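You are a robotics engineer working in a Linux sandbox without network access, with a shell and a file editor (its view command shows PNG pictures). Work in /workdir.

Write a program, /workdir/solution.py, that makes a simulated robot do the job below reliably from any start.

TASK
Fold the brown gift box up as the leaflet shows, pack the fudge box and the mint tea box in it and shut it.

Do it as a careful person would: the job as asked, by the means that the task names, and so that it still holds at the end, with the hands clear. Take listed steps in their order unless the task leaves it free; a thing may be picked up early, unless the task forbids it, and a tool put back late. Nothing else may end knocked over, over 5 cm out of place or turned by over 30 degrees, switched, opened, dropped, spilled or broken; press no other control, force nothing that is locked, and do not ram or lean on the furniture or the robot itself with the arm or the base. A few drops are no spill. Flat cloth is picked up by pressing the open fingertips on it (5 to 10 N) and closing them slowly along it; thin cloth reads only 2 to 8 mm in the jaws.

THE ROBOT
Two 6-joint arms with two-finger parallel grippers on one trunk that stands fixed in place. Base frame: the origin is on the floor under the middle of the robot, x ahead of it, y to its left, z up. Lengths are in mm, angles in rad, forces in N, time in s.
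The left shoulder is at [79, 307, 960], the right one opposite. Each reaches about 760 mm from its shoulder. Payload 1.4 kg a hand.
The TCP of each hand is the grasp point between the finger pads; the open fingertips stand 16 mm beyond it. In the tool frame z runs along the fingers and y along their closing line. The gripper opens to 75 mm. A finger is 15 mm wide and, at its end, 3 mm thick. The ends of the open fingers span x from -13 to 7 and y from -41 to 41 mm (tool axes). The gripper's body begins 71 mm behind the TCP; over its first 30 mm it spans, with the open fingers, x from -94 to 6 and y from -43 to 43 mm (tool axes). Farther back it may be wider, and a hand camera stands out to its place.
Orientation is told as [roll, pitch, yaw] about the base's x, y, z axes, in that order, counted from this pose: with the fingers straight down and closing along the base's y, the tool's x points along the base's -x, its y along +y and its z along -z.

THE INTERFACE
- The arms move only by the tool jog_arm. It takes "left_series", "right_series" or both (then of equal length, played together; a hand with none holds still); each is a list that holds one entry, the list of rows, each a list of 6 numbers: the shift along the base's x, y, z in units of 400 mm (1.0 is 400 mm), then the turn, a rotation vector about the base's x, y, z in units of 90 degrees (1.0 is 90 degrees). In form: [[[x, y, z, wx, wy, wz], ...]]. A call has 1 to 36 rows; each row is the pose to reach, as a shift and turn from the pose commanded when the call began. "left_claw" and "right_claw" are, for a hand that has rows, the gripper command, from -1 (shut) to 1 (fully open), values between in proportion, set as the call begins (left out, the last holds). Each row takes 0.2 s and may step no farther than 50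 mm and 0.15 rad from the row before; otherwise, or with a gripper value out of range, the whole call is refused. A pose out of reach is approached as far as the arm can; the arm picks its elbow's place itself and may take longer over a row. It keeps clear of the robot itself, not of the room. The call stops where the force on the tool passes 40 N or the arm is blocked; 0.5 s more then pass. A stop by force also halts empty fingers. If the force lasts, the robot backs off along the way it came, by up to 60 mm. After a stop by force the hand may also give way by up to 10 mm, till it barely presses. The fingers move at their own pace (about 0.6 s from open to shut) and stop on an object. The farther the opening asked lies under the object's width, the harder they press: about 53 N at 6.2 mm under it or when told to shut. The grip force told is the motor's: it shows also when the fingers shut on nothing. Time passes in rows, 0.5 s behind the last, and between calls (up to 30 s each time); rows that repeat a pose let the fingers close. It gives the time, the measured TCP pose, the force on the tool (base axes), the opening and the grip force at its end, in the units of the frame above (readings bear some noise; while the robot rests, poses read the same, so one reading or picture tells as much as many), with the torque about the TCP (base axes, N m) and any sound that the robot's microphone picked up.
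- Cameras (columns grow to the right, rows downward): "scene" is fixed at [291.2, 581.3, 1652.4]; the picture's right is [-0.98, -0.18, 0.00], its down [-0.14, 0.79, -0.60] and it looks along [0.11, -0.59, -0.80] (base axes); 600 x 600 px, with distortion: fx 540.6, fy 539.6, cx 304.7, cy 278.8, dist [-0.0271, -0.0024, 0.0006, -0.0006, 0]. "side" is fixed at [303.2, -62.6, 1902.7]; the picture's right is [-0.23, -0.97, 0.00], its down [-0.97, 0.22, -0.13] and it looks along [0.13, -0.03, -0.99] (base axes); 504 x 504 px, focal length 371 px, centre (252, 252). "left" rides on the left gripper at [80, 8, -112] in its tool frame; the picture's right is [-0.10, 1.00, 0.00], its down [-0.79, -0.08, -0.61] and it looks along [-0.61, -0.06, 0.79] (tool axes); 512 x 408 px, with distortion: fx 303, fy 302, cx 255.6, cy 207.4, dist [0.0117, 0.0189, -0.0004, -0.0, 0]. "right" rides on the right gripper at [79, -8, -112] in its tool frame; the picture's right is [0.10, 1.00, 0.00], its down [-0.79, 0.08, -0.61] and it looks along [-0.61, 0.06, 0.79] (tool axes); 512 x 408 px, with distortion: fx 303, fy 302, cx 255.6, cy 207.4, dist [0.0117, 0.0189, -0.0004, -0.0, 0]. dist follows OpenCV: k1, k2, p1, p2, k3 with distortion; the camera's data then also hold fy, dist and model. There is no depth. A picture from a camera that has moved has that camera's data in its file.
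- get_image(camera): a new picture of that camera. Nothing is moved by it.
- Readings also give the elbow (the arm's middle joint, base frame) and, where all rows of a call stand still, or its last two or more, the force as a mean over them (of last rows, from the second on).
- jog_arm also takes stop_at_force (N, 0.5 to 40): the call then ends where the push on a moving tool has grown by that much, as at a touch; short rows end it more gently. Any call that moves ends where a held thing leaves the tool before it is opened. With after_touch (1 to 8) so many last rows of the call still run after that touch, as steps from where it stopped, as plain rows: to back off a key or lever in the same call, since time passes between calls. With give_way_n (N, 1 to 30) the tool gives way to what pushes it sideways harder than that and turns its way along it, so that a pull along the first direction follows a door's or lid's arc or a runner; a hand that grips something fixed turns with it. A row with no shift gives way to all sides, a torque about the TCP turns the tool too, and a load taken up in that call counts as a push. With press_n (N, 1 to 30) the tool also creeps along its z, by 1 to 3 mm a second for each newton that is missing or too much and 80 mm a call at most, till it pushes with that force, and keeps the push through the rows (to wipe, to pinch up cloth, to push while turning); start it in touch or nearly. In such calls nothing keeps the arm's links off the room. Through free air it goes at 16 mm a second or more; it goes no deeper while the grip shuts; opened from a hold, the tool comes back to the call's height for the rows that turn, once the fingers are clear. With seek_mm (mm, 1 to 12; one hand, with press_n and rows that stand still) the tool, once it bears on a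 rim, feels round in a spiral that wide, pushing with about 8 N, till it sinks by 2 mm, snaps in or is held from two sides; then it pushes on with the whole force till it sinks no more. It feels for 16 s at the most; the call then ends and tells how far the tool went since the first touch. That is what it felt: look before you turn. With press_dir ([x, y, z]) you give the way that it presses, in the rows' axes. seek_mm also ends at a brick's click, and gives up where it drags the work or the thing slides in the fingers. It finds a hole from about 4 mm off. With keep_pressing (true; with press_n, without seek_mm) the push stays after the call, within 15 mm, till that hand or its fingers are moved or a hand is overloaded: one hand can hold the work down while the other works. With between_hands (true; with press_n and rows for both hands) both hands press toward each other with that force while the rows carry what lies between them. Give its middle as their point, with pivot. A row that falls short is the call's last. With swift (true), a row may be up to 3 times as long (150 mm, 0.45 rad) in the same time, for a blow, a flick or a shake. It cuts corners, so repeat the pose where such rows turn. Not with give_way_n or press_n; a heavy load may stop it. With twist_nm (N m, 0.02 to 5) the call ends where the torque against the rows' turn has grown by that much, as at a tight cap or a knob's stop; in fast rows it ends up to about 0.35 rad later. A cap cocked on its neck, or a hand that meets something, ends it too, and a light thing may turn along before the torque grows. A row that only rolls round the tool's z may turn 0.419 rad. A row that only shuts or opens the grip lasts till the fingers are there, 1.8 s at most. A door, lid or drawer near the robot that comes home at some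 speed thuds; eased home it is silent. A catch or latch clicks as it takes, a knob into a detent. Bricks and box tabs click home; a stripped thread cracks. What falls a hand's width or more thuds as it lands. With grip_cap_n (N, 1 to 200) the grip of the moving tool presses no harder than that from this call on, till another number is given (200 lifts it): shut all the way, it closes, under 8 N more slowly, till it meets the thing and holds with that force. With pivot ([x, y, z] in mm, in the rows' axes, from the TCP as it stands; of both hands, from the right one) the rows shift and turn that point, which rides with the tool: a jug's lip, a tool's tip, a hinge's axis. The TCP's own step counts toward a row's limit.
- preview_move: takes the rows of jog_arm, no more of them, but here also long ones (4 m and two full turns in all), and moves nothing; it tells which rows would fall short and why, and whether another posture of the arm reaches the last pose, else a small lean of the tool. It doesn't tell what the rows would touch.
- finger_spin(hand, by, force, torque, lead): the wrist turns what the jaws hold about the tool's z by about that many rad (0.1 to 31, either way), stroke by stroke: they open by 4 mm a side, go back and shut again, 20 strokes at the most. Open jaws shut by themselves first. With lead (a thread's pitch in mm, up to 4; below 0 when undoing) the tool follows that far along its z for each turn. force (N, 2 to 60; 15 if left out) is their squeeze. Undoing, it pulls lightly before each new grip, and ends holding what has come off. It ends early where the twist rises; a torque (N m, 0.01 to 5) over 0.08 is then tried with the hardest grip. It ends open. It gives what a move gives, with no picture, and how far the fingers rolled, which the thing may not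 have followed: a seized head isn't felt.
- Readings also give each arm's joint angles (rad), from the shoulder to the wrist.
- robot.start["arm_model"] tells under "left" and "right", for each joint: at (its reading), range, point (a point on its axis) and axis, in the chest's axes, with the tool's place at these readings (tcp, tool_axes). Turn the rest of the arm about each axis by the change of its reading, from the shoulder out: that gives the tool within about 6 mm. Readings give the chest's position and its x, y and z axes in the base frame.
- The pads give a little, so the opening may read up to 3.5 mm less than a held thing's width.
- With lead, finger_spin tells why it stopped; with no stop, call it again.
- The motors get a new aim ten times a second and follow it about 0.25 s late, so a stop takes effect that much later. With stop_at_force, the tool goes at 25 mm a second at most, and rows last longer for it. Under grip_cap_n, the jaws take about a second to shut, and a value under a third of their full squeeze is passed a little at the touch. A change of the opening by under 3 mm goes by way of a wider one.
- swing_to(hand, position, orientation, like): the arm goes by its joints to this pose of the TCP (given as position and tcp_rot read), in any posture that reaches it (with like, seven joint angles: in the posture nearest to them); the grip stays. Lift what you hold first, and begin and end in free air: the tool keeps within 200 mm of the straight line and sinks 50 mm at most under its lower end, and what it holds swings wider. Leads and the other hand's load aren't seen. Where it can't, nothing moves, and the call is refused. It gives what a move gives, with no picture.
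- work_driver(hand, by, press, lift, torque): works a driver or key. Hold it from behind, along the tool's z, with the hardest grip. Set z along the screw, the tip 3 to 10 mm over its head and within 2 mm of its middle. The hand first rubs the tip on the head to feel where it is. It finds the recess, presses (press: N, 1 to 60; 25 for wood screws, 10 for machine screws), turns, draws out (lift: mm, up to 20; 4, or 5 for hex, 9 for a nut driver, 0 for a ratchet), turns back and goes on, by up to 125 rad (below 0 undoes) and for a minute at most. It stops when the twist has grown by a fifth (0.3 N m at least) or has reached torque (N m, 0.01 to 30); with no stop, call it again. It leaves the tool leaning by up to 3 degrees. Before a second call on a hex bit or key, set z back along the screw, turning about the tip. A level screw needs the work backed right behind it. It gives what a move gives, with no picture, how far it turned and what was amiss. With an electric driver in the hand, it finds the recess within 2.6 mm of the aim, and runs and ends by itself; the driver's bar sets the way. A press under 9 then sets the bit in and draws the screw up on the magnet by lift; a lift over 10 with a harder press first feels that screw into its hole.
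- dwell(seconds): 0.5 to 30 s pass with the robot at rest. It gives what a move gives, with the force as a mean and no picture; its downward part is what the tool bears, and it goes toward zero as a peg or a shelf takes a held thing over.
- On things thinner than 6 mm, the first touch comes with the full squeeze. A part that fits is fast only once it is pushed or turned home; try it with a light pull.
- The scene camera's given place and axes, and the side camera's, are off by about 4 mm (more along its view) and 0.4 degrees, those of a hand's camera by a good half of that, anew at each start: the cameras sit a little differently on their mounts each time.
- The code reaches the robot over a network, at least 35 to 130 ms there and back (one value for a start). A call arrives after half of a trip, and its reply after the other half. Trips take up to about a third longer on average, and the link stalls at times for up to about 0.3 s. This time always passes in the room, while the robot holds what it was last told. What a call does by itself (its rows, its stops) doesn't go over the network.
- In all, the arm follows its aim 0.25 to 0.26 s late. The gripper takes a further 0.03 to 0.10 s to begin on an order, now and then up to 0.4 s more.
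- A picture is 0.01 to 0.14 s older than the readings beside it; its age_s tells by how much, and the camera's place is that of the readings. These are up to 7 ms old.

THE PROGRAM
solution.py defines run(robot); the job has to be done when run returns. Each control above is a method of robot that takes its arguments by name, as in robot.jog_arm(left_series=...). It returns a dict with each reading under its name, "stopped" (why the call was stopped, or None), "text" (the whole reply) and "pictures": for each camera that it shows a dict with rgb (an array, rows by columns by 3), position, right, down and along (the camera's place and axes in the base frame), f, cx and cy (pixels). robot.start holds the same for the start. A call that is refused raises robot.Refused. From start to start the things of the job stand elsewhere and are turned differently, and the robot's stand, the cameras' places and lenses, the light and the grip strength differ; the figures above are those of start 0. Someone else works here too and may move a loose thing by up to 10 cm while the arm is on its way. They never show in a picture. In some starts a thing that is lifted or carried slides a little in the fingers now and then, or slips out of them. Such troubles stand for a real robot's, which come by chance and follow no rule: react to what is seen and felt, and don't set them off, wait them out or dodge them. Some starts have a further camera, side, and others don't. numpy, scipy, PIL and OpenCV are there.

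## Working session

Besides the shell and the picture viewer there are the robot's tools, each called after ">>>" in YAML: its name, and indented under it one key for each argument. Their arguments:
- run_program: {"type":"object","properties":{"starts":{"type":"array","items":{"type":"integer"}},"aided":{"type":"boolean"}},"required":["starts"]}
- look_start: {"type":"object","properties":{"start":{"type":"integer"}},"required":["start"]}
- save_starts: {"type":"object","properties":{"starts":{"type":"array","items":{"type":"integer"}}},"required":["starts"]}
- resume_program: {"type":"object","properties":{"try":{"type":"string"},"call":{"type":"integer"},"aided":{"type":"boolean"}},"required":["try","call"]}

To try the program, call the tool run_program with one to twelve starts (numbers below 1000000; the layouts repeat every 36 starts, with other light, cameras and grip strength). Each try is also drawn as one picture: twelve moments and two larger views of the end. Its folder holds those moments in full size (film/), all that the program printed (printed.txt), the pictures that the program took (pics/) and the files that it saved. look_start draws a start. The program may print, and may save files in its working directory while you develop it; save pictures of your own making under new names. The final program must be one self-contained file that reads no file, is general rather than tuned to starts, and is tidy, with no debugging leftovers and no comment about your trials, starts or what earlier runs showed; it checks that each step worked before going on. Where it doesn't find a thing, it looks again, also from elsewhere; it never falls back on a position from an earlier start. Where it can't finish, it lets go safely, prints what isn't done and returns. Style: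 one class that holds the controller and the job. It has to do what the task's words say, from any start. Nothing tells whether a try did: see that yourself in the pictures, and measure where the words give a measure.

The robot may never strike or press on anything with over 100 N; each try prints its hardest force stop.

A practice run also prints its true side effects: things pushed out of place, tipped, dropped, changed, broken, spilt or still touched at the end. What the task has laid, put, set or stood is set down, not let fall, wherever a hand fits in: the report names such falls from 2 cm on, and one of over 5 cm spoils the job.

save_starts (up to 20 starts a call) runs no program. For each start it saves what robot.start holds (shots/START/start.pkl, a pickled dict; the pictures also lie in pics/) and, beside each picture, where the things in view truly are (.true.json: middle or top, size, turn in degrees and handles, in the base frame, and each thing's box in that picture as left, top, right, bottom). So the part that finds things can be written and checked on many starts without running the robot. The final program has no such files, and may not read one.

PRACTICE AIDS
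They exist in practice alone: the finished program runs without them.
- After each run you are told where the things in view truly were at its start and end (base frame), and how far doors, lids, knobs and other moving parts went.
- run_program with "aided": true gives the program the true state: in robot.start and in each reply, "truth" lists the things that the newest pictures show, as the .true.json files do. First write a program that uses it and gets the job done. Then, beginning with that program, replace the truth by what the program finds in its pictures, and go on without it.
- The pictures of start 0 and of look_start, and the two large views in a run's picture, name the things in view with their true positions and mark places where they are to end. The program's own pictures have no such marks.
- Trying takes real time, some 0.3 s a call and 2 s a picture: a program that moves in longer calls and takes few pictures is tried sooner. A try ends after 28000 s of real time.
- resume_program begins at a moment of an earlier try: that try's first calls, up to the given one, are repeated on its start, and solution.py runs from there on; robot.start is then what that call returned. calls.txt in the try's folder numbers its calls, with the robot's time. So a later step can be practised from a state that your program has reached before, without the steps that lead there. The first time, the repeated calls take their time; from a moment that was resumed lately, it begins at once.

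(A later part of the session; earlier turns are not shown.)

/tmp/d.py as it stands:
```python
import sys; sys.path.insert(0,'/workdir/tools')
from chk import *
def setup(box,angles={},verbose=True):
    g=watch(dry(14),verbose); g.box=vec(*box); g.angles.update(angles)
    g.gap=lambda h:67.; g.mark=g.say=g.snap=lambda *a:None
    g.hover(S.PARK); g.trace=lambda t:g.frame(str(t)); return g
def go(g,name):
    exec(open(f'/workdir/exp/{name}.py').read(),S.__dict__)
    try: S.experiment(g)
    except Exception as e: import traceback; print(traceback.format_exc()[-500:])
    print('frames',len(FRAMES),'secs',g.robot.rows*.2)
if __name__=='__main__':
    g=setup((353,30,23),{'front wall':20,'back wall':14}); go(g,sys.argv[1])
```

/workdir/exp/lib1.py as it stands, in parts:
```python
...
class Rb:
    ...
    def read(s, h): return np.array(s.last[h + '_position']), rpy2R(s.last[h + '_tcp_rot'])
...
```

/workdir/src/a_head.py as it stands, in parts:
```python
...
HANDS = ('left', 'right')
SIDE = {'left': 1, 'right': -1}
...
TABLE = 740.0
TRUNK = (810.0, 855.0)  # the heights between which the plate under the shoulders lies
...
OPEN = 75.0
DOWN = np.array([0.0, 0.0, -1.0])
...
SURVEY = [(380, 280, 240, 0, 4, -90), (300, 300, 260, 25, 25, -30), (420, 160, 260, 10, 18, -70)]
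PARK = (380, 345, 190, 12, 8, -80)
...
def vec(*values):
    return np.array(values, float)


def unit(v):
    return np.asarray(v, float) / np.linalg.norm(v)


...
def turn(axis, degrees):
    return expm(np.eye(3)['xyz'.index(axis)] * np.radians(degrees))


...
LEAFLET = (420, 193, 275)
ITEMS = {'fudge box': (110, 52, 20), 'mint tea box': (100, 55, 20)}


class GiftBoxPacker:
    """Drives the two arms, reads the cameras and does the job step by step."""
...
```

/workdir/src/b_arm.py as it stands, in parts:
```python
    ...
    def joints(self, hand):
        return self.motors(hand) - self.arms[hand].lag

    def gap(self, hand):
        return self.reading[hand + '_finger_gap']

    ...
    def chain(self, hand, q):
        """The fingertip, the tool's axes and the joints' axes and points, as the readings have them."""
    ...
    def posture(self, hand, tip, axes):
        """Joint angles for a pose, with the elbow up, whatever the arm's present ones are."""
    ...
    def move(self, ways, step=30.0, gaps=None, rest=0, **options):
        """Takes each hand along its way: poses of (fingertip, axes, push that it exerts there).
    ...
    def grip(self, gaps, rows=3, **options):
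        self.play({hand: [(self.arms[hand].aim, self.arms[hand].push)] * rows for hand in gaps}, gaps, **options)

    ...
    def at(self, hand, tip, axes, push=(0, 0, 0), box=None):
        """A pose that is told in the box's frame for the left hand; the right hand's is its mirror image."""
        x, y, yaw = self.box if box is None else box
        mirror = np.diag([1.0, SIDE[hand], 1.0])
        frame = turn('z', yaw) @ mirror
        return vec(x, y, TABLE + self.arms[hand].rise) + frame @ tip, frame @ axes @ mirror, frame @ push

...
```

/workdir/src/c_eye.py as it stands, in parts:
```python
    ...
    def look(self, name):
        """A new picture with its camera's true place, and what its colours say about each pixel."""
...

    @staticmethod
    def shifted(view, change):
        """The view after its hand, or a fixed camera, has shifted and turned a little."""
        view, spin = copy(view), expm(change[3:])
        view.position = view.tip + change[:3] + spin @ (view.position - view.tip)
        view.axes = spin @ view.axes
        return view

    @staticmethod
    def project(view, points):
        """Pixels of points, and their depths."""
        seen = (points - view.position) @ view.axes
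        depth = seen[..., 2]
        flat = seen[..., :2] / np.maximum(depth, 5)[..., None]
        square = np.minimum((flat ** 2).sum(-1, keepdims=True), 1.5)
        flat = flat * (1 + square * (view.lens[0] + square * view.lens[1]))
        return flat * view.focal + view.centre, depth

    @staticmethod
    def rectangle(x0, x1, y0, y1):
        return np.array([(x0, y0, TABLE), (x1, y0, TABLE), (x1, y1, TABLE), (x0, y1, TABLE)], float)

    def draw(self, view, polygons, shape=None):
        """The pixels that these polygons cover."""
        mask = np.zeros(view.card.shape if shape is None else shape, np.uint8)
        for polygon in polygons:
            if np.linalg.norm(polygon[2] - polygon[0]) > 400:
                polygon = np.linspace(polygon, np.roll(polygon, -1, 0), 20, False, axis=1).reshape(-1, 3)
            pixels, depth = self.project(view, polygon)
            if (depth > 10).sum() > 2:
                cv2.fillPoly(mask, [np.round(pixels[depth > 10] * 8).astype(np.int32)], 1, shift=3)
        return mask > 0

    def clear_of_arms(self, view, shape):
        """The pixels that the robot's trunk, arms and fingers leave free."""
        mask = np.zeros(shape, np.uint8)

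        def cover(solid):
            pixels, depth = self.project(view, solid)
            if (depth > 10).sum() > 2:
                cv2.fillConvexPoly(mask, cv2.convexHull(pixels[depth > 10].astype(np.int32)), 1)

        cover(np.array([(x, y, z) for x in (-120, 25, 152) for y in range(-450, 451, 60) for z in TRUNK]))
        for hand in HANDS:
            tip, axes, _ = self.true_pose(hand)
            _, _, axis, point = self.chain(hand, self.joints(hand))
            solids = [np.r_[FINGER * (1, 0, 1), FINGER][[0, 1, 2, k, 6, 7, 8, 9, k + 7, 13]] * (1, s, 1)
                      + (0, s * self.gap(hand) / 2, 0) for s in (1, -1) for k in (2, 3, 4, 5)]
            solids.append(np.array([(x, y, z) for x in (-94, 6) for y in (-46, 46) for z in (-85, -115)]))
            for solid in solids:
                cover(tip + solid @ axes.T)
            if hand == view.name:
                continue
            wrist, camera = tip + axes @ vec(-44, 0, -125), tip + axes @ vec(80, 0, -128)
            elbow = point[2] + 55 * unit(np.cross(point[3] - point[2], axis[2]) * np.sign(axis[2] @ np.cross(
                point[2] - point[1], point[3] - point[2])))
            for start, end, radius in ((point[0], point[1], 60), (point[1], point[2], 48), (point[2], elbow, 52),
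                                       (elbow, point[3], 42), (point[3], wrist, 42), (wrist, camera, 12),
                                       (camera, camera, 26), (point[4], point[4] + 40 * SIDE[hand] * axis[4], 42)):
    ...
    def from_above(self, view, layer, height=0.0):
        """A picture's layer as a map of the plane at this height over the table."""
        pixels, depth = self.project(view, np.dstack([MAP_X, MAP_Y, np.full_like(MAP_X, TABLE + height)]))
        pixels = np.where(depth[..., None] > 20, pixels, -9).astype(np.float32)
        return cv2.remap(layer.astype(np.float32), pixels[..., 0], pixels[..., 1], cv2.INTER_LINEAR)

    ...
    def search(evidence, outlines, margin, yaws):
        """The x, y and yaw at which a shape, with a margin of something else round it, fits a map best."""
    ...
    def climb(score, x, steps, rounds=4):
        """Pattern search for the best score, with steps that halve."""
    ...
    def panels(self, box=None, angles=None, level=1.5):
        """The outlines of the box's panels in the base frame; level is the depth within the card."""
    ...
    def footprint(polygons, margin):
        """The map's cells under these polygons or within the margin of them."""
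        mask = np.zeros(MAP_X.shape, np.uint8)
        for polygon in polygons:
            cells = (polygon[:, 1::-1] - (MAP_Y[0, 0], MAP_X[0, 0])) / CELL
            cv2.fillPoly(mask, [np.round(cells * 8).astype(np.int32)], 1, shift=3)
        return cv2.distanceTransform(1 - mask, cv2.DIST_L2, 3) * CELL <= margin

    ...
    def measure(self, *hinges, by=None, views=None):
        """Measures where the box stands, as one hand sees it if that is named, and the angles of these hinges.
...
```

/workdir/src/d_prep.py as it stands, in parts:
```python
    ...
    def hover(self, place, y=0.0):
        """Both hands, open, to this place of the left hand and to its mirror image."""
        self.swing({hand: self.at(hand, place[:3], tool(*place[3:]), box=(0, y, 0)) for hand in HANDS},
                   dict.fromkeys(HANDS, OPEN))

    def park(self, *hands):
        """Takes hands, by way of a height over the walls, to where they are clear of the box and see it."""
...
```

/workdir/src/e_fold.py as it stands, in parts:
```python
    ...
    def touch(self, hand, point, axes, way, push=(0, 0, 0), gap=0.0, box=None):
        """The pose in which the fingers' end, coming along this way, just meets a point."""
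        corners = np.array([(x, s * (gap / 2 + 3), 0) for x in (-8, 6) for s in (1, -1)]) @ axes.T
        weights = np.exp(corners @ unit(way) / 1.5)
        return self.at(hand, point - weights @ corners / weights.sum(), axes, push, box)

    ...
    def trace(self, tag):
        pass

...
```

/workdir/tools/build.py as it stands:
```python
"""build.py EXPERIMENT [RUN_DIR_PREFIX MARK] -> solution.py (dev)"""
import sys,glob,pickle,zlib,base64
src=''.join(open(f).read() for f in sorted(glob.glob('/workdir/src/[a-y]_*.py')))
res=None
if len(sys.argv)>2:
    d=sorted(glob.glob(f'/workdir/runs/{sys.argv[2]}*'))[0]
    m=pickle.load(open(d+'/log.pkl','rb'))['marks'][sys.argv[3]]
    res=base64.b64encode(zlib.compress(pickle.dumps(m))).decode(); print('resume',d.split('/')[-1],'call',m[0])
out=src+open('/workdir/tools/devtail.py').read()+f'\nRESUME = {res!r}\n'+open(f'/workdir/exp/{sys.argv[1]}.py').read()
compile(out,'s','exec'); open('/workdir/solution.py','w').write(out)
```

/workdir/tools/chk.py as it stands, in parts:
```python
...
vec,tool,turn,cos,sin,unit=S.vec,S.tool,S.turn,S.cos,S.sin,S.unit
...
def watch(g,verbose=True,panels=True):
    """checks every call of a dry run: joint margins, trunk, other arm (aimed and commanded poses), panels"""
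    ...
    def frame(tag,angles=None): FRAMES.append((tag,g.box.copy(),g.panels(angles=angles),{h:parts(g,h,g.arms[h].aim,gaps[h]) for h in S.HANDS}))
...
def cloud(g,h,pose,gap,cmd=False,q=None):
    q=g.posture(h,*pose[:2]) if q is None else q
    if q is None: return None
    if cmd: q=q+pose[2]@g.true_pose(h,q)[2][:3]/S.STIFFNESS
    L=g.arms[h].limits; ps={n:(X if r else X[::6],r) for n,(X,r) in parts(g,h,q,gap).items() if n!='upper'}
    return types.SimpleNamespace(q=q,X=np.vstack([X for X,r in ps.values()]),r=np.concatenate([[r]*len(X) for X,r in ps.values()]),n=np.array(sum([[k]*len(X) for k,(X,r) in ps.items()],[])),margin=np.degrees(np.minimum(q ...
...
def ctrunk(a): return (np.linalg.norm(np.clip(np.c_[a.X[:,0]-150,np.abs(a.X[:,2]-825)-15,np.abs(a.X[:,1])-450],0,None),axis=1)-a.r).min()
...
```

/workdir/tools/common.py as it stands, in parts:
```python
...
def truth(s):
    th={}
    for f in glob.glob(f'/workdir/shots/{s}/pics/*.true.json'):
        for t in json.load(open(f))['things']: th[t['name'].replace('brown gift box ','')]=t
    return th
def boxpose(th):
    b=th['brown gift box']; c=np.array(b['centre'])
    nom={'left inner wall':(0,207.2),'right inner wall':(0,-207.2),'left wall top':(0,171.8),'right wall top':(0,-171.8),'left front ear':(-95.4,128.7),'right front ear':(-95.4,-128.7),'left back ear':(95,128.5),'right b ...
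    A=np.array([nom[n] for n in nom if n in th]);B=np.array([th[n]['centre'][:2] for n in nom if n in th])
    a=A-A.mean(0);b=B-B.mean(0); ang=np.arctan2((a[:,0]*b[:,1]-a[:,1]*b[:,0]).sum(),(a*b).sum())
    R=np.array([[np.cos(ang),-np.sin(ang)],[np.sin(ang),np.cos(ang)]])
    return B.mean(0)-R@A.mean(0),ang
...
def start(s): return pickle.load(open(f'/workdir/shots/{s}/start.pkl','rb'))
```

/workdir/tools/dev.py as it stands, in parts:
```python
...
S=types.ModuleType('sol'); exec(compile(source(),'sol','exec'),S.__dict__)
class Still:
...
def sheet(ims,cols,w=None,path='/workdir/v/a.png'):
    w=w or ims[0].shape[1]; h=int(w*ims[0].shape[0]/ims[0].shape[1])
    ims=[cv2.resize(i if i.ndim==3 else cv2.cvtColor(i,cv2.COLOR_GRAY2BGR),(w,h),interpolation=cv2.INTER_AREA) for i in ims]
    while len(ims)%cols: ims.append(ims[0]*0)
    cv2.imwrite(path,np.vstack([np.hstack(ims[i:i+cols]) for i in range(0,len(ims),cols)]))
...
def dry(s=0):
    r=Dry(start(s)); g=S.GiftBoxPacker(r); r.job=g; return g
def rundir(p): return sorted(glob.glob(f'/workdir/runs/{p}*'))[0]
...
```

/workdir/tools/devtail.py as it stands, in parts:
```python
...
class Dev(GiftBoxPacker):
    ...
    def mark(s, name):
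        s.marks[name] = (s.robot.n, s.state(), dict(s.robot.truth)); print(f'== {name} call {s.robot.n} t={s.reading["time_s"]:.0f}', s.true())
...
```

>>> resume_program:
  try: "043_start14"
  call: 292
  aided: true

```text
start 14: the program ran to its end; ended at 524 s after 21 calls; force stops 0; side effects: none; picture: runs/044_start14/film.png
truly, at the start (base frame, mm): brown gift box middle [305.0, -44.0, 741.0], turned -75.0 degrees; fudge box middle [209.0, 333.0, 750.0], turned -4.0 degrees; brown gift box inside top [309.0, -43.0, 743.0], turned -75.0 degrees; mint tea box middle [247.0, -374.0, 750.0], turned 145.0 degrees; brown gift box left outer wall middle [268.0, 87.0, 741.0], turned to 0.0 degrees (shut 90.0, open 0.0); brown gift box left back ear middle [362.0, 105.0, 741.0], turned to 0.0 degrees (shut 90.0, open 0.0); brown gift box left wall top middle [259.0, 122.0, 741.0], turned to 0.0 degrees (shut 90.0, open 0.0); brown gift box left inner wall middle [249.0, 156.0, 741.0], turned to 0.0 degrees (shut 90.0, open 0.0); brown gift box back wall middle [398.0, -18.0, 741.0], turned to -0.0 degrees (shut 90.0, open 0.0); brown gift box left front ear middle [179.0, 55.0, 741.0], turned to -0.0 degrees (shut 90.0, open 0.0); brown gift box left lid wing middle [459.0, 119.0, 741.0], turned to 0.0 degrees (shut 90.0, open 0.0); brown gift box right front ear middle [247.0, -193.0, 741.0], turned to -0.0 degrees (shut 90.0, open 0.0); brown gift box right outer wall middle [341.0, -175.0, 741.0], turned to 0.0 degrees (shut 90.0, open 0.0); brown gift box right wall top middle [351.0, -210.0, 741.0], turned to 0.0 degrees (shut 90.0, open 0.0); brown gift box front wall middle [212.0, -70.0, 741.0], turned to 0.0 degrees (shut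 90.0, open 0.0); brown gift box lid middle [489.0, 7.0, 741.0], turned to -0.0 degrees (shut 90.0, open 0.0)
truly, at the end (base frame, mm): brown gift box middle [425.0, 5.0, 741.0], turned -95.0 degrees; fudge box middle [209.0, 333.0, 750.0], turned -4.0 degrees; brown gift box inside top [429.0, 4.0, 743.0], turned -95.0 degrees; mint tea box middle [247.0, -374.0, 750.0], turned 145.0 degrees; brown gift box right lid wing middle [483.0, -118.0, 870.0], turned to 0.0 degrees (shut 90.0, open 0.0); box leaflet middle [629.0, -363.0, 873.0], turned -96.0 degrees; brown gift box left lid wing middle [505.0, 114.0, 870.0], turned to 1.0 degrees (shut 90.0, open 0.0); brown gift box left wall top middle [435.0, 105.0, 807.0], turned to 81.9 degrees (shut 90.0, open 0.0); brown gift box right wall top middle [416.0, -95.0, 807.0], turned to 79.5 degrees (shut 90.0, open 0.0); brown gift box left front ear middle [400.0, 108.0, 773.0], turned to 89.6 degrees (shut 90.0, open 0.0); brown gift box left outer wall middle [435.0, 108.0, 774.0], turned to 89.6 degrees (shut 90.0, open 0.0); brown gift box left inner wall middle [434.0, 101.0, 775.0], turned to 97.4 degrees (shut 90.0, open 0.0); brown gift box right outer wall middle [416.0, -98.0, 774.0], turned to 89.7 degrees (shut 90.0, open 0.0); brown gift box right inner wall middle [416.0, -91.0, 776.0], turned to 99.8 degrees (shut 90.0, open 0.0); brown gift box left back ear middle [471.0, 101.0, 774.0], turned to 89.6 degrees (shut 90.0, open 0.0); brown gift box right back ear middle [452.0, -98.0, 774.0], turned to 89.6 degrees (shut 90.0, open 0.0)
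truly, parts that move: brown gift box left outer wall turns from 90 (shut) to 0 (open) degrees: 0 at the start, 0 to 90.5 on the way, 89.6 at the end; brown gift box left back ear turns from 90 (shut) to 0 (open) degrees: 0 at the start, 0 to 90.7 on the way, 89.6 at the end; brown gift box left wall top turns from 90 (shut) to 0 (open) degrees: 0 at the start, 0 to 83 on the way, 81.9 at the end; brown gift box left inner wall turns from 90 (shut) to 0 (open) degrees: 0 at the start, 0 to 133.2 on the way, 97.4 at the end; brown gift box back wall turns from 90 (shut) to 0 (open) degrees: -0 at the start, -0 to 87.7 on the way, 87.7 at the end; brown gift box left front ear turns from 90 (shut) to 0 (open) degrees: -0 at the start, -0 to 93 on the way, 89.6 at the end; brown gift box left lid wing turns from 90 (shut) to 0 (open) degrees: 0 at the start, 0 to 1 on the way, 1 at the end; brown gift box right front ear turns from 90 (shut) to 0 (open) degrees: -0 at the start, -0 to 89.6 on the way, 89.6 at the end
   #296 NOTE ['stopped in row 9 (left hand): the held thing left the tool; the commanded pose is now the measured one']
#298 loose L[ 32 100  32] e[ 4 -2  6] a2 F[-2  1  1] g9.8 | bawa=87.7 Linwa=124.8 Louwa=90.5 Lwato=52.1 box[429, -3, 742]-4/0
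   #299 NOTE ['stopped in row 3 (left hand): the held thing left the tool; the commanded pose is now the measured one']
   #300 NOTE ['stopped in row 6 (left hand): the held thing left the tool; the commanded pose is now the measured one']
#301 press 16 9.3 L[ 31 101  24] e[3 1 5] a1 F[-5  3 23] g9.4 R[-25 345 186] e[-2  1 -4] a1 F[-3  0 -1] g45.2 | bawa=87.7 Linwa=110.2 Louwa=90.0 Lwato=69.8 box[428, -2, 742]-3/0
   #302 NOTE ['heard: click, click', 'stopped in row 3 (left hand): the held thing left the tool; the commanded pose is now the measured one']
#303 press 26 9.3 L[ 29 103  19] e[0 3 0] a1 F[-2  0 26] g9.4 R[-24 347 189] e[-1  2 -1] a0 F[ 1 -1 -1] g45.2 | bawa=87.7 Linwa=97.6 Louwa=89.7 Lwato=82.7 box[427, -2, 742]-3/0
#306 free L[ 33  96 103] e[ 5 -4  4] a2 F[ 0  0 -1] g30.2 | bawa=87.7 Linwa=97.4 Louwa=89.6 Lwato=81.9 box[425, 5, 741]-5/0
#313 EST 0.50 [428.2   8.7  -5.3] d[ 3.9  9.  -1.8]  | bawa=87.7 Linwa=97.4 Louwa=89.6 Lwato=81.9 box[425, 5, 741]-5/0
== sides call 313 t=523 bawa=87.7 frwa=90.3 Lbaea=89.6 Lfrea=89.6 Linwa=97.4 Louwa=89.6 Lwato=81.9 Rbaea=89.6 Rfrea=89.6 Rinwa=99.8 Rouwa=89.7 Rwato=79.5 box[425, 5, 741]-5/0
```

```bash
cd /workdir
python3 - <<'E'
import sys; sys.path.insert(0,'tools')
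from dev import *
import json
th=truth(0)
for k in th:
    if 'goal' in k or 'fudge' in k or 'tea' in k or 'inside' in k: print(k,th[k])
ims=[]
for s in (0,3,7,11,14,20,25,31):
    st=start(s)
    for n in ('fudge box','mint tea box'):
        t=truth(s).get(n)
        if not t: continue
        best=None
        for cam in ('left','right','scene'):
            p=st['pictures'][cam]; from common import project
            q=project(p,np.array(t['centre'],float)); H,W=p['rgb'].shape[:2]
            if 30<q[0]<W-30 and 30<q[1]<H-30:
                r=int(80*p['f']/np.linalg.norm(np.array(t['centre'])-p['position']))
                im=cv2.getRectSubPix(p['rgb'][...,::-1].copy(),(2*r,2*r),tuple(map(float,q))); ims.append(cv2.resize(im,(160,160))); break
sheet(ims,8)
E
```

```text
fudge box {'name': 'fudge box', 'centre': [576.0, 158.0, 750.0], 'size': [110.0, 52.0, 20.0], 'yaw': 102.0, 'tilt': 0, 'foot_top_z': [740.0, 760.0], 'box': [6, 219, 107, 270]}
inside {'name': 'brown gift box inside', 'top': [416.0, -99.0, 743.0], 'size': [162.0, 101.0], 'yaw': -86.0}
mint tea box {'name': 'mint tea box', 'centre': [464.0, -472.0, 750.0], 'size': [100.0, 55.0, 20.0], 'yaw': 11.0, 'tilt': 0, 'foot_top_z': [740.0, 760.0]}
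```

View /workdir/v/a.png

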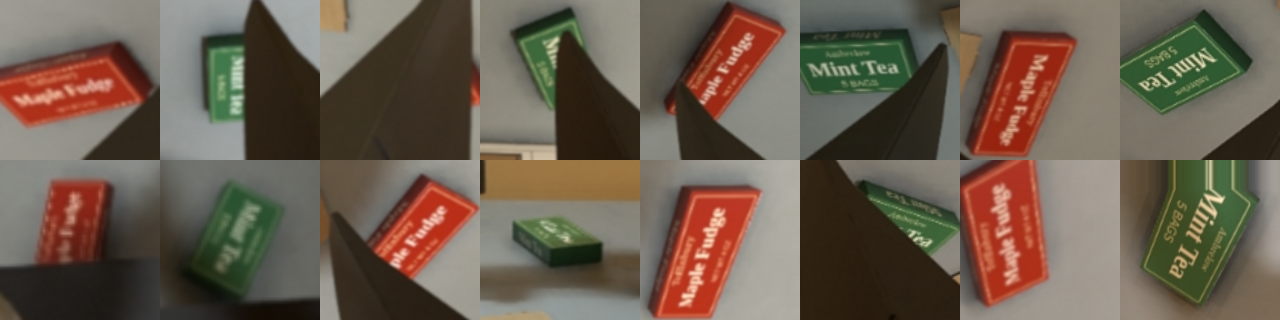

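```bash
cd /workdir && cat > /tmp/col.py <<'E'
import sys; sys.path.insert(0,'/workdir/tools')
from dev import *
from collections import defaultdict
D=defaultdict(list)
for s in range(0,36):
    st=start(s); g=S.GiftBoxPacker(Still(st)); th=truth(s)
    for cam in st['pictures']:
        v=g.look(cam)
        c,a=boxpose(th); g.box=np.r_[c,np.degrees(a)]
        m=g.draw(v,g.panels())&v.clear; m=cv2.erode(np.uint8(m),np.ones((9,9)))>0
        if m.sum()>200: D['card',cam in S.HANDS].append(np.percentile(v.tint[m],[2,30,70,98]))
        for n,(L,W,H) in S.ITEMS.items():
            t=th.get(n)
            if not t: continue
            P=np.array([(x*L/2,y*W/2,z*H/2) for x in(1,-1) for y in(1,-1) for z in(1,-1)])@S.turn('z',t['yaw']).T+t['centre']
            q,d=g.project(v,P)
            if d.min()<30: continue
            m=np.zeros(v.card.shape,np.uint8); cv2.fillConvexPoly(m,cv2.convexHull(q.astype(np.int32)),1); m=(cv2.erode(m,np.ones((5,5)))>0)&v.clear
            if m.sum()>100: D[n,cam in S.HANDS].append(np.percentile(v.tint[m],[2,30,70,98]))
np.set_printoptions(precision=2)
for k,x in sorted(D.items()): print(k,len(x),*np.percentile(x,[3,50,97],axis=0))
E
python3 /tmp/col.py
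```

```text
('card', False) 72 [-0.36 -0.23 -0.2  -0.18] [-0.3  -0.19 -0.18 -0.16] [-0.19 -0.17 -0.17 -0.14]
('card', True) 71 [-0.36 -0.25 -0.19 -0.17] [-0.3  -0.19 -0.17 -0.11] [-0.19 -0.17 -0.    0.02]
('fudge box', False) 67 [-1.31 -1.16 -0.81 -0.39] [-1.18 -0.99 -0.66 -0.22] [-0.55 -0.28 -0.09  0.02]
('fudge box', True) 37 [-1.31 -1.21 -0.82 -0.23] [-1.23 -0.98 -0.51  0.01] [-0.26 -0.01  0.    0.03]
('mint tea box', False) 65 [-0.07  0.1   0.23  0.41] [0.05 0.24 0.41 0.54] [0.11 0.33 0.52 0.65]
('mint tea box', True) 36 [-0.17  0.01  0.03  0.36] [0.01 0.13 0.41 0.56] [0.18 0.36 0.54 0.67]
```

```bash
cd /workdir && cat > /tmp/it.py <<'E'
import sys; sys.path.insert(0,'/workdir/tools')
from chk import *
Ls=pickle.load(open('/workdir/tools/layouts.pkl','rb')); print(type(Ls), Ls[0])
for s in range(36):
    g=dry(s); th=truth(s); c,a=boxpose(th); out=f'{s:2d} B{np.r_[c,np.degrees(a)].round().astype(int)}'
    lf=th.get('box leaflet'); out+=f" lf{[int(x) for x in lf['centre'][:2]]},{lf['yaw']+90:.0f}" if lf else ' lf?'
    for n,h in (('fudge box','left'),('mint tea box','right')):
        t=th.get(n)
        if not t: out+=' ?'; continue
        x,y=t['centre'][:2]; al=(t['yaw']+90)%180-90; out+=f' | {n[0]}({x:.0f},{y:.0f},{al:.0f})'
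        for lean in (30,0):
            r=[]
            for yaw in (al,al+180):
                cl=cloud(g,h,g.at(h,(0,0,5),tool(0,lean,0),box=(x,y,yaw)),75)
                r.append('-' if cl is None else f'{cl.margin:.0f}/{min(ctrunk(cl),99):.0f}')
            out+=f' {lean}:'+','.join(r)
    print(out)
E
python3 /tmp/it.py
```

```text
<class 'list'> (0, None, (412, -100, 4), (576, 158, 102), (464, -472, 11))
 0 B[412 -99   4] lf? | f(576,158,-78) 30:42/99,- 0:-,5/99 | m(464,-472,11) 30:66/99,- 0:35/99,-
 1 B[330 -16  12] lf[639, -415],-5 | f(536,290,-54) 30:63/99,- 0:27/99,- | m(236,-504,-81) 30:22/26,- 0:50/62,-
 2 B[289  25   4] lf? | f(356,313,-23) 30:27/67,- 0:58/99,- | m(397,-330,-53) 30:43/99,- 0:53/99,-
 3 B[298 146 -15] lf[673, -223],0 | f(479,410,-79) 30:16/99,24/99 0:30/99,37/99 | m(450,-286,29) 30:50/99,- 0:44/99,-
 4 B[419  49  10] lf? | f(559,324,-49) 30:59/99,- 0:17/99,- | m(538,-272,-41) 30:66/99,- 0:25/99,-
 5 B[458 -34 -27] lf? | f(693,220,-70) 30:-,- 0:-,- | m(481,-359,46) 30:62/99,- 0:40/99,-
 6 B[432   9  -1] lf? | f(459,365,72) 30:51/99,- 0:45/99,7/99 | m(497,-298,76) 30:36/99,4/99 0:40/99,19/99
 7 B[376  72  20] lf? | f(448,362,-26) 30:53/99,- 0:44/99,- | m(463,-243,-78) 30:24/99,15/99 0:38/99,30/99
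 8 B[397  16   9] lf? | f(410,416,5) 30:42/99,- 0:47/99,- | m(451,-321,7) 30:48/99,- 0:43/99,-
 9 B[396  -5  14] lf? | f(533,368,-9) 30:74/99,- 0:21/99,- | m(417,-338,-21) 30:40/99,- 0:49/99,-
10 B[263  18 -16] lf? | f(330,394,41) 30:23/63,- 0:55/99,- | m(400,-264,-23) 30:38/99,- 0:52/99,-
11 B[383  59  -9] lf? | f(417,340,-6) 30:40/99,- 0:49/99,- | m(465,-266,-53) 30:57/99,- 0:44/99,-
12 B[292 -34   5] lf? | f(377,242,-47) 30:35/99,- 0:55/99,- | m(356,-399,58) 30:32/99,2/99 0:49/99,23/99
13 B[350  22   5] lf? | f(472,282,70) 30:40/99,- 0:44/99,16/99 | m(417,-381,-62) 30:50/99,- 0:50/99,-
14 B[305 -44  15] lf? | f(209,333,-4) 30:-,- 0:22/17,- | m(247,-374,-35) 30:3/-16,- 0:34/30,-
15 B[342 152  -8] lf? | f(334,500,58) 30:36/97,- 0:52/99,- | m(452,-168,-66) 30:26/99,14/99 0:39/99,29/99
16 B[409  46  24] lf? | f(410,310,-37) 30:43/99,- 0:51/99,- | m(272,-233,82) 30:22/57,- 0:34/63,13/50
17 B[312 -80  -2] lf? | f(323,254,-54) 30:25/79,- 0:48/99,- | m(261,-462,-34) 30:15/-15,- 0:48/39,-
18 B[ 426 -138   29] lf? | f(584,173,-66) 30:50/99,- 0:-,- | m(397,-504,44) 30:36/99,3/99 0:48/99,20/99
19 B[413 -69   4] lf? | f(620,135,-9) 30:54/99,- 0:-,- | m(481,-456,67) 30:23/99,17/99 0:36/99,31/99
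20 B[262 -31  17] lf? | f(450,238,-35) 30:51/99,- 0:43/99,- | m(267,-459,-67) 30:19/44,- 0:48/65,-
21 B[328  11 -16] lf? | f(410,326,-30) 30:42/99,- 0:51/99,- | m(344,-316,88) 30:15/99,17/99 0:36/99,38/99
22 B[447 117  12] lf? | f(509,391,36) 30:69/99,- 0:29/99,- | m(273,-235,61) 30:15/42,- 0:37/69,-
23 B[462   1   0] lf? | f(680,230,-62) 30:-,- 0:-,- | m(552,-319,64) 30:48/99,- 0:24/99,9/99
24 B[344 164   5] lf? | f(515,403,-86) 30:11/99,31/99 0:25/99,35/99 | m(340,-227,-38) 30:33/69,- 0:52/99,-
25 B[458 -91  48] lf? | f(382,287,-5) 30:30/83,- 0:54/99,- | m(501,-371,71) 30:31/99,9/99 0:39/99,24/99
26 B[439  61  21] lf? | f(523,422,-35) 30:64/99,- 0:26/99,- | m(523,-371,75) 30:28/99,14/99 0:35/99,27/99
27 B[375 -49 -23] lf? | f(286,289,69) 30:26/64,- 0:33/79,21/47 | m(395,-459,-77) 30:53/99,- 0:49/99,-
28 B[356  68 -85] lf? | f(451,451,36) 30:56/99,- 0:38/99,- | m(250,-340,-45) 30:6/-10,- 0:31/39,-
29 B[352 -81  33] lf? | f(542,251,32) 30:68/99,- 0:21/99,- | m(304,-405,85) 30:-,35/91 0:19/94,43/90
30 B[356 -26  43] lf? | f(542,283,-53) 30:63/99,- 0:25/99,- | m(316,-291,-8) 30:15/18,- 0:48/77,-
31 B[380 -23  54] lf? | f(362,352,20) 30:27/71,- 0:56/99,- | m(338,-282,-31) 30:25/58,- 0:52/99,-
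32 B[387 121  -5] lf? | f(636,338,76) 30:-,- 0:-,- | m(296,-254,6) 30:11/-3,- 0:44/58,-
33 B[278  63  10] lf[708, -265],0 | f(557,383,75) 30:47/99,- 0:19/99,8/99 | m(454,-134,13) 30:58/99,- 0:36/99,-
34 B[ 394 -129   32] lf? | f(284,217,22) 30:18/-6,- 0:41/52,- | m(414,-465,-43) 30:49/99,- 0:44/99,-
35 B[441  34  33] lf? | f(534,337,31) 30:74/99,- 0:23/99,- | m(523,-332,58) 30:53/99,- 0:32/99,5/99
```

```bash
cd /workdir && python3 - <<'E'
p='src/a_head.py'; s=open(p).read()
s=s.replace("""ITEMS = {'fudge box': (110, 52, 20), 'mint tea box': (100, 55, 20)}
""","""ITEMS = {'fudge box': (110, 52, 20), 'mint tea box': (100, 55, 20)}
TINTS = {'fudge box': (-3.0, -0.6), 'mint tea box': (0.18, 3.0)}
CORNERS = np.array([(x, y, z) for x in (-0.5, 0.5) for y in (-0.5, 0.5) for z in (0, 1)])
""")
open(p,'w').write(s)
p='src/c_eye.py'; s=open(p).read()
s=s.replace('''        mask = np.zeros(shape, np.uint8)

        def cover(solid):
            pixels, depth = self.project(view, solid)
            if (depth > 10).sum() > 2:
                cv2.fillConvexPoly(mask, cv2.convexHull(pixels[depth > 10].astype(np.int32)), 1)

        cover(np.array([(x, y, z) for x in (-120, 25, 152) for y in range(-450, 451, 60) for z in TRUNK]))
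''','''        mask = np.zeros(shape, np.uint8)
        self.cover(view, np.array([(x, y, z) for x in (-120, 25, 152) for y in range(-450, 451, 60) for z in TRUNK]), mask)
''').replace("                cover(tip + solid @ axes.T)","                self.cover(view, tip + solid @ axes.T, mask)")
s=s.replace('''    def clear_of_arms(self''','''    def cover(self, view, solid, mask=None):
        """Marks the pixels that a convex solid covers."""
        mask = np.zeros(view.card.shape, np.uint8) if mask is None else mask
        pixels, depth = self.project(view, solid)
        if (depth > 10).sum() > 2:
            cv2.fillConvexPoly(mask, cv2.convexHull(np.round(pixels[depth > 10] * 8).astype(np.int32)), 1, shift=3)
        return mask > 0

    def clear_of_arms(self''')
s+='''
    @staticmethod
    def item_corners(name, place, height=0.0):
        return (CORNERS * ITEMS[name]) @ turn('z', place[2]).T + (*place[:2], TABLE + height)

    @staticmethod
    def item_pixels(name, view):
        return (view.tint > TINTS[name][0]) & (view.tint < TINTS[name][1]) & (view.light > -2.2) & view.clear

    def spot_item(self, name, views):
        """Where on the table a small box lies in these pictures, or None."""
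        maps = [cv2.morphologyEx(self.from_above(view, self.item_pixels(name, view), 15), cv2.MORPH_CLOSE, np.ones((5, 5)))
                for view in views]
        seen = sum(self.from_above(view, view.clear, 15) for view in views)
        evidence = (2 * np.clip(1.5 * sum(maps) / np.maximum(seen, 0.7), 0, 1) - 1) * np.minimum(seen, 1)
        evidence[~self.footprint([self.rectangle(*self.table)], 20)] = -1
        outline = (CORNERS * ITEMS[name])[[0, 2, 6, 4]]
        score, place = self.search(evidence, [outline], 3, np.arange(-90, 90, 6))
        return place if score > 0.4 else None

    def fit_item(self, name, view, corners, x, steps):
        """Fits x so that the solid corners(x) covers a small box in a picture. Also gives how well it does."""
        pixels = cv2.morphologyEx(np.uint8(self.item_pixels(name, view)), cv2.MORPH_OPEN, np.ones((3, 3)))
        labels = cv2.connectedComponents(cv2.dilate(pixels, np.ones((15, 15))))[1] * pixels
        votes = np.bincount(labels[self.cover(view, corners(x))], minlength=2)[1:]
        if votes.max() < 100:
            return x, 0.0
        blob = cv2.findNonZero(np.uint8(np.isin(labels, 1 + np.flatnonzero(votes > 0.1 * votes.max()))))
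        shape = cv2.fillConvexPoly(np.zeros_like(pixels), cv2.convexHull(blob), 1) > 0
        evidence = (2.0 * shape - 1) * view.clear
        x = self.climb(lambda x: evidence[self.cover(view, corners(x))].sum(), x, steps, 5)
        model = self.cover(view, corners(x))
        return x, (model & shape & view.clear).sum() / ((model | shape) & view.clear).sum()
'''
open(p,'w').write(s)
E
cat > src/f_pack.py <<'E'

    # ------------------------------------------------------------------ the small boxes

    def room(self, hand, pose):
        """How much room a hand has in this pose: to the trunk, the wall and the leaflet, and in its joints."""
        q = self.posture(hand, *pose[:2])
        if q is None:
            return -np.inf
        tip, axes, axis, point = self.chain(hand, q)
        balls = np.r_[tip + np.array([(80, 0, -128), (-15, 0, -100), (-70, 0, -90)]) @ axes.T,
                      [point[4] - 40 * axis[4], point[4] + 40 * axis[4]]]
        trunk = np.hypot(np.maximum(balls[:, 0] - 152, 0), balls[:, 2] - np.clip(balls[:, 2], *TRUNK)) - 25
        ahead, left, up = ((balls - (*self.leaflet[:2], TABLE)) @ turn('z', self.leaflet[2])).T
        leaflet = np.hypot(np.maximum(0.47 * up - 0.88 * ahead, 0), np.maximum(left, 0))
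        limits = self.arms[hand].limits
        return min((np.min([trunk, leaflet, balls[:, 1] - self.table[2]], axis=0) - (20, 48, 48, 36, 36)).min(),
                   2 * np.degrees(np.minimum(q - limits[:, 0], limits[:, 1] - q).min()) - 12)

    def grasp_pose(self, hand, place, lean, back=0.0, height=9.0):
        axes = tool(0, lean, 0)
        return self.at(hand, vec(0, 0, height) - back * axes[:, 2], axes, box=place)

    def choose_grasp(self, hand, place, leans):
        """The way round and the lean with most room for gripping a small box across its width, or None."""
        grasps = [(vec(*place[:2], yaw), lean) for lean in leans for yaw in (place[2] + 90) % 180 + vec(-270, -90, 90)
                  if abs(yaw) < 115]
        rooms = [min(40, *(self.room(hand, self.grasp_pose(hand, *grasp, back)) for back in (0, 70))) for grasp in grasps]
        return grasps[int(np.argmax(rooms))] if max(rooms) > 5 else None

    def find_item(self, name):
        """Looks for a small box with all cameras, from one place after another."""
        for spot in [PARK] + SURVEY + [(450, 330, 230, 0, 25, 0), (330, 330, 230, 0, 0, 45)]:
            self.hover(spot)
            place = self.spot_item(name, [self.look(camera) for camera in (*HANDS, *self.fixed)])
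            if place is not None:
                self.items[name] = place
                return
        raise RuntimeError(f'the {name} is not to be seen')

    def pick(self, hand, name, place, lean, floor=0.0):
        """Looks at a small box from close by, grips it and lifts it a little."""
        for _ in range(3):
            self.move({hand: [self.grasp_pose(hand, place, lean, 70, 70), self.grasp_pose(hand, place, lean, 70)]},
                      gaps={hand: OPEN}, rest=1)
            before = place
            place, fit = self.fit_item(name, self.look(hand), lambda x: self.item_corners(name, x, floor), place, (16, 16, 8))
            self.trace(f'item {place} {fit:.2f}')
            if fit < 0.7:
                raise RuntimeError(f'the {name} is no longer where it was')
            self.items[name] = place
            if np.linalg.norm(place - before) < 15:
                break
        self.move({hand: [self.grasp_pose(hand, place, lean, back, 9 + floor) for back in (40, 0)]}, step=12, rest=1)
        self.grip({hand: 0}, rows=5, grip_cap_n=30)
        self.trace('gripped')
        self.move({hand: self.grasp_pose(hand, place, lean, 0, 35 + floor)}, step=12, tries=1)
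        self.check_grip(hand, name)

    def check_grip(self, hand, name):
        if abs(self.gap(hand) - ITEMS[name][1] + 1) > 5:
            raise RuntimeError(f'the {name} is not in the hand')

    def in_hand(self, hand, name, lean):
        """Where the middle of a held box's bottom is in the tool frame, and the lean that makes it level."""
        def middle(x):
            return vec(x[0], 0, x[1] - 9) @ tool(0, lean, 0)

        def corners(x):
            return view.tip + (middle(x) + (CORNERS * ITEMS[name]) @ tool(0, lean + x[2], 0)) @ view.tool.T

        self.check_grip(hand, name)
        view = self.look(hand)
        x, fit = self.fit_item(name, view, corners, np.zeros(3), (6, 4, 6))
        self.trace(f'in hand {x} {fit:.2f}')
        x = x if fit > 0.7 else np.zeros(3)
        return middle(x), lean + np.clip(x[2], -12, 12)

    def set_down(self, hand, name, lean, frame, spots, floor=0.0):
        """Carries the held box by way of these spots in a frame, lowers it till it bears and lets go."""
        middle, lean = self.in_hand(hand, name, lean)
        axes = tool(0, lean, 0)

        def pose(spot, press=0.0):
            return self.at(hand, spot - axes @ middle, axes, press * DOWN, frame)

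        goal = vec(*spots[-1][:2], floor)
        self.move({hand: [pose(vec(*spot)) for spot in spots] + [pose(goal + (0, 0, 12))]}, step=12, tries=1)
        self.check_grip(hand, name)
        self.move({hand: [pose(goal), pose(goal, 3)]}, step=4, rest=1, tries=1)
        self.trace('down')
        self.grip({hand: ITEMS[name][1] + 9}, grip_cap_n=200)
        self.move({hand: [pose(goal), pose(goal + (-8, 0, 30)), pose(goal + (-25, 0, 100))]}, step=15)

    def store(self, hand, name, spot):
        """Lays a small box at a spot beside the work, lengthwise ahead."""
        grasp = self.choose_grasp(hand, self.items[name], (30, 15, 0, 45))
        if grasp is None:
            self.draw_near(hand, name, spot)
            return
        self.pick(hand, name, *grasp)
        self.move({hand: self.grasp_pose(hand, spot, grasp[1], 0, 40)}, step=15, tries=1)
        self.set_down(hand, name, grasp[1], spot, [(0, 0, 25)])
        self.items[name] = spot

    def draw_near(self, hand, name, spot):
        """Slides a small box that is out of the grip's reach toward a spot, under a fingertip."""
        start = self.items[name]
        way = unit(spot[:2] - start[:2])

        def pose(slid, height, press=0.0):
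            return self.touch(hand, vec(0, 0, height), tool(15, 45, -30), DOWN, press * DOWN, box=(*start[:2] + slid * way, 0))

        self.move({hand: [pose(0, 90), pose(0, 32)]}, gaps={hand: 0})
        self.move({hand: [pose(0, 20), pose(0, 20, 6), pose(110, 20, 6), pose(110, 20), pose(110, 60)]}, step=10)
        self.items[name] = vec(*start[:2] + 100 * way, start[2])

    def look_inside(self, hand, name):
        """Where a small box lies in the gift box, in its frame, or None."""
        self.move({hand: self.at(hand, (-10, 25, 135), tool(5, 10, -90))}, gaps={hand: OPEN}, rest=1)
        view = self.look(hand)
        rim = np.array([(u, v, 67) for u in (-61, 61) for v in (-93, 93)])
        view.clear &= self.cover(view, rim @ turn('z', self.box[2]).T + (*self.box[:2], TABLE))
        place = self.spot_item(name, [view])
        if place is None:
            return None
        self.items[name], fit = self.fit_item(name, view, lambda x: self.item_corners(name, x, 3), place, (8, 8, 6))
        self.trace(f'inside {self.items[name]} {fit:.2f}')
        return (self.item_corners(name, self.items[name]) - (*self.box[:2], TABLE)) @ turn('z', self.box[2])

    def pack(self, hand, name, place, lean):
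        """Puts a small box into the gift box on this hand's side, against the back wall."""
        u = 65 - ITEMS[name][0] / 2
        self.pick(hand, name, place, lean)
        self.move({hand: [self.grasp_pose(hand, self.box, lean, 0, 9)[:0] or self.at(hand, (-20, 260, 50), tool(0, lean, 0)),
                          self.at(hand, (-20, 190, 95), tool(0, lean, 0))]}, step=20, tries=1)
        self.set_down(hand, name, lean, self.box, [(u - 20, 190, 86), (u - 15, 40, 86), (u, 40, 76), (u, 40, 50)], 3)
E
sed -i 's/self.grasp_pose(hand, self.box, lean, 0, 9)\[:0\] or //' src/f_pack.py
cat > exp/k1.py <<'E'
def experiment(g):
    Dev.only = 'lid'; Dev.fine = 0
    def tr():
        for n in ITEMS: t = g.robot.truth.get(n); print('   T', n, t['centre'], t['yaw'], t['tilt'])
    print(g.table, g.leaflet)
    for hand, name in zip(HANDS, ITEMS):
        g.find_item(name); print(name, g.items[name])
    for hand, name in zip(HANDS, ITEMS):
        if g.choose_grasp(hand, g.items[name], (30,)) is None:
            g.store(hand, name, vec(420, SIDE[hand] * 400, 0)); tr()
        g.pack(hand, name, *g.choose_grasp(hand, g.items[name], (30,)))
        c = g.look_inside(hand, name); print(c.min(0), c.max(0)); tr()
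        g.park(hand); g.measure()
    g.mark('packed')
E
cat > /tmp/d3.py <<'E'
import sys; sys.path.insert(0,'/tmp')
from d import *
S.Dev=types.SimpleNamespace()
def restore(run,mark,verbose=True):
    st=pickle.loads(pickle.load(open(rundir(run)+'/log.pkl','rb'))['marks'][mark][1])
    g=dry(14); rd=g.reading; g.__dict__.update(st); g.reading={**rd,**g.reading}; g=watch(g,verbose)
    g.mark=g.say=g.snap=lambda *a:None; g.trace=lambda t:g.frame(str(t)); g.renew_command=lambda:None
    return g
if __name__=='__main__':
    g=restore(sys.argv[2],sys.argv[3])
    T={'fudge box':vec(209,333,-4),'mint tea box':vec(247,-374,-35)}
    g.find_item=lambda n:g.items.update({n:T[n]}); g.look=lambda n:None; g.fit_item=lambda n,v,c,x,s:(x,1.); g.check_grip=lambda *a:None
    g.robot.truth={n:dict(centre=0,yaw=0,tilt=0) for n in T}
    def li(h,n): g.move({h: g.at(h, (-10, 25, 135), tool(5, 10, -90))}); return np.zeros((2,3))
    g.look_inside=li
    go(g,sys.argv[1])
E
python3 /tmp/d3.py k1 044 sides
```

```text
(np.float64(155.0), np.float64(830.0), np.float64(-595.0), np.float64(630.0)) [ 558.8 -141.3   -6.5]
fudge box [209. 333.  -4.]
mint tea box [ 247. -374.  -35.]
Traceback (most recent call last):
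  File "/tmp/d.py", line 9, in go
    try: S.experiment(g)
         ~~~~~~~~~~~~^^^
  File "<string>", line 10, in experiment
  File "sol", line 1162, in store
  File "sol", line 1177, in draw_near
  File "sol", line 237, in move
RuntimeError: the left arm cannot reach [213. 332. 805.]

frames 0 secs 0.0
```

```bash
cd /workdir && python3 - <<'E'
p='src/f_pack.py'; s=open(p).read()
s=s.replace("(30, 15, 0, 45))","(30, 15, 0, 45, -15))")
s=s.replace('''        def pose(slid, height, press=0.0):
            return self.touch(hand, vec(0, 0, height), tool(15, 45, -30), DOWN, press * DOWN, box=(*start[:2] + slid * way, 0))

''','''        def pose(slid, height, press=0.0, trial=None):
            return self.touch(hand, vec(0, 0, height), axes if trial is None else trial, DOWN, press * DOWN,
                              box=(*start[:2] + slid * way, 0))

        axes = max((tool(10, 0, -90), tool(10, 25, -60), tool(15, 45, -30)),
                   key=lambda trial: self.room(hand, pose(0, 20, 0, trial)))
''')
open(p,'w').write(s)
E
python3 /tmp/d3.py k1 044 sides; cat > /tmp/it2.py <<'E'
import sys; sys.path.insert(0,'/workdir/tools')
from chk import *
for s in range(36):
    g=dry(s); th=truth(s); g.table=(0,0,-600,0); g.leaflet=vec(700,-100,0); out=''
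    for n,h in (('fudge box','left'),('mint tea box','right')):
        t=th[n]; p=vec(*t['centre'][:2],t['yaw'])
        if g.choose_grasp(h,p,(30,)) is None: out+=f" {n[0]} {p} {g.choose_grasp(h,p,(30,15,0,45,-15))}"
    if out: print(s,out)
E
python3 /tmp/it2.py
```

```text
(np.float64(155.0), np.float64(830.0), np.float64(-595.0), np.float64(630.0)) [ 558.8 -141.3   -6.5]
fudge box [209. 333.  -4.]
mint tea box [ 247. -374.  -35.]
call 1 draw_near<store : trunk 23 l.body/aim
call 2 draw_near<store : trunk 14 l.body/cmd
   T fudge box 0 0 0
   T mint tea box 0 0 0
Traceback (most recent call last):
  File "/tmp/d.py", line 9, in go
    try: S.experiment(g)
         ~~~~~~~~~~~~^^^
  File "<string>", line 11, in experiment
TypeError: Value after * must be an iterable, not NoneType

frames 0 secs 7.0
5  f [693. 220. -70.] None
14  f [209. 333.  -4.] None m [ 247. -374.  145.] (array([ 247., -374.,  -35.]), -15)
17  m [ 261. -462.  -34.] None
18  m [ 397. -504. -136.] (array([ 397., -504.,   44.]), -15)
22  m [ 273. -235.   61.] (array([ 273., -235.,   61.]), 0)
23  f [680. 230. -62.] None
28  m [ 250. -340.  -45.] (array([ 250., -340.,  -45.]), -15)
30  m [ 316. -291.  172.] (array([ 316., -291.,   -8.]), 0)
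31  m [ 338. -282.  -31.] (array([ 338., -282.,  -31.]), 15)
32  f [ 636.  338. -104.] None m [ 296. -254.    6.] (array([ 296., -254.,    6.]), -15)
34  f [284. 217.  22.] (array([284., 217.,  22.]), -15)
```

```bash
cd /workdir && sed -i 's/np.clip(balls\[:, 2\], \*TRUNK)) - 25/np.clip(balls[:, 2], *TRUNK)) - 15/; s/if max(rooms) > 5 else/if max(rooms) > 0 else/' src/f_pack.py && python3 /tmp/it2.py; cat > /tmp/it3.py <<'E'
import sys; sys.path.insert(0,'/workdir/tools')
from chk import *
g=dry(14); g.table=(0,0,-600,0); g.leaflet=vec(700,-100,0)
for h,p in (('left',(209,333,-4)),('right',(261,-462,-34))):
  for lean in (15,0,-10,-20,-30):
    for back in (0,70):
        po=g.grasp_pose(h,vec(*p),lean,back); c=cloud(g,h,po,75)
        print(h,lean,back,round(g.room(h,po)) if c else None, c and (np.degrees(c.q).round(), round(ctrunk(c))))
E
python3 /tmp/it3.py
```

```text
5  f [693. 220. -70.] None
14  f [209. 333.  -4.] (array([209., 333.,  -4.]), -15) m [ 247. -374.  145.] (array([ 247., -374.,  -35.]), -15)
17  m [ 261. -462.  -34.] (array([ 261., -462.,  -34.]), 0)
18  m [ 397. -504. -136.] (array([ 397., -504.,   44.]), -15)
23  f [680. 230. -62.] None
28  m [ 250. -340.  -45.] (array([ 250., -340.,  -45.]), -15)
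30  m [ 316. -291.  172.] (array([ 316., -291.,   -8.]), 0)
32  f [ 636.  338. -104.] None m [ 296. -254.    6.] (array([ 296., -254.,    6.]), -15)
34  f [284. 217.  22.] (array([284., 217.,  22.]), -15)
left 15 0 -35 (array([-13.,  -5., 167.,   3.,  86., -16.]), -4)
left 15 70 5 (array([-15., -30., 160.,  36.,  85., -19.]), 22)
left 0 0 -13 (array([ -9.,   9., 153.,  18.,  90., -13.]), 21)
left 0 70 33 (array([ -9.,  -6., 146.,  41.,  90., -13.]), 48)
left -10 0 -1 (array([ -7.,  19., 143.,  27.,  92., -11.]), 33)
left -10 70 54 (array([ -6.,   7., 135.,  47.,  92., -10.]), 61)
left -20 0 14 (array([ -6.,  29., 134.,  37.,  93.,  -9.]), 47)
left -20 70 55 (array([ -5.,  21., 124.,  55.,  93.,  -8.]), 74)
left -30 0 33 (array([ -5.,  39., 124.,  47.,  94.,  -8.]), 64)
left -30 70 37 (array([ -4.,  33., 113.,  63.,  94.,  -7.]), 86)
right 15 0 -18 (array([-39.,  15., 143.,   6.,  89.,  -5.]), 7)
right 15 70 30 (array([-39.,  -2., 141.,  25.,  89.,  -5.]), 64)
right 0 0 13 (array([-38.,  26., 127.,  27.,  90.,  -4.]), 42)
right 0 70 28 (array([-38.,  16., 121.,  43.,  90.,  -4.]), 91)
right -10 0 12 (array([-38.,  35., 115.,  40.,  91.,  -4.]), 65)
right -10 70 5 (array([-38.,  28., 107.,  55.,  91.,  -4.]), 104)
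right -20 0 -1 (array([-37.,  44., 103.,  53.,  91.,  -3.]), 86)
right -20 70 -15 (array([-37.,  40.,  92.,  67.,  91.,  -3.]), 117)
right -30 0 -12 (array([-37.,  54.,  91.,  65.,  92.,  -3.]), 107)
right -30 70 -31 (array([-37.,  53.,  76.,  81.,  91.,  -3.]), 129)
```

```bash
cd /workdir && sed -i 's/(30, 15, 0, 45, -15))/(30, 15, 0, 45, -15, -25))/' src/f_pack.py && python3 /tmp/d3.py k1 044 sides && python3 tools/build.py k1 044 sides
```

```text
(np.float64(155.0), np.float64(830.0), np.float64(-595.0), np.float64(630.0)) [ 558.8 -141.3   -6.5]
fudge box [209. 333.  -4.]
mint tea box [ 247. -374.  -35.]
Traceback (most recent call last):
  File "/tmp/d.py", line 9, in go
    try: S.experiment(g)
         ~~~~~~~~~~~~^^^
  File "<string>", line 10, in experiment
  File "sol", line 1165, in store
  File "sol", line 237, in move
RuntimeError: the left arm cannot reach [406. 396. 779.]

frames 2 secs 8.4
resume 044_start14 call 313
```

```bash
cd /workdir && python3 - <<'E'
p='src/f_pack.py'; s=open(p).read()
s=s.replace("""        grasp = self.choose_grasp(hand, self.items[name], (30, 15, 0, 45, -15, -25))
""","""        leans = [lean for lean in (30, 15, 0, 45, -15) if self.room(hand, self.grasp_pose(hand, spot, lean)) > 0]
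        grasp = self.choose_grasp(hand, self.items[name], leans)
""").replace("if max(rooms) > 0 else","if max(rooms, default=0) > 0 else")
open(p,'w').write(s)
E
python3 /tmp/d3.py k1 044 sides && python3 tools/build.py k1 044 sides
```

```text
(np.float64(155.0), np.float64(830.0), np.float64(-595.0), np.float64(630.0)) [ 558.8 -141.3   -6.5]
fudge box [209. 333.  -4.]
mint tea box [ 247. -374.  -35.]
call 9 set_down<store : joint 5 l4
   T fudge box 0 0 0
   T mint tea box 0 0 0
[0. 0. 0.] [0. 0. 0.]
   T fudge box 0 0 0
   T mint tea box 0 0 0
   T fudge box 0 0 0
   T mint tea box 0 0 0
[0. 0. 0.] [0. 0. 0.]
   T fudge box 0 0 0
   T mint tea box 0 0 0
frames 16 secs 88.0
resume 044_start14 call 313
```

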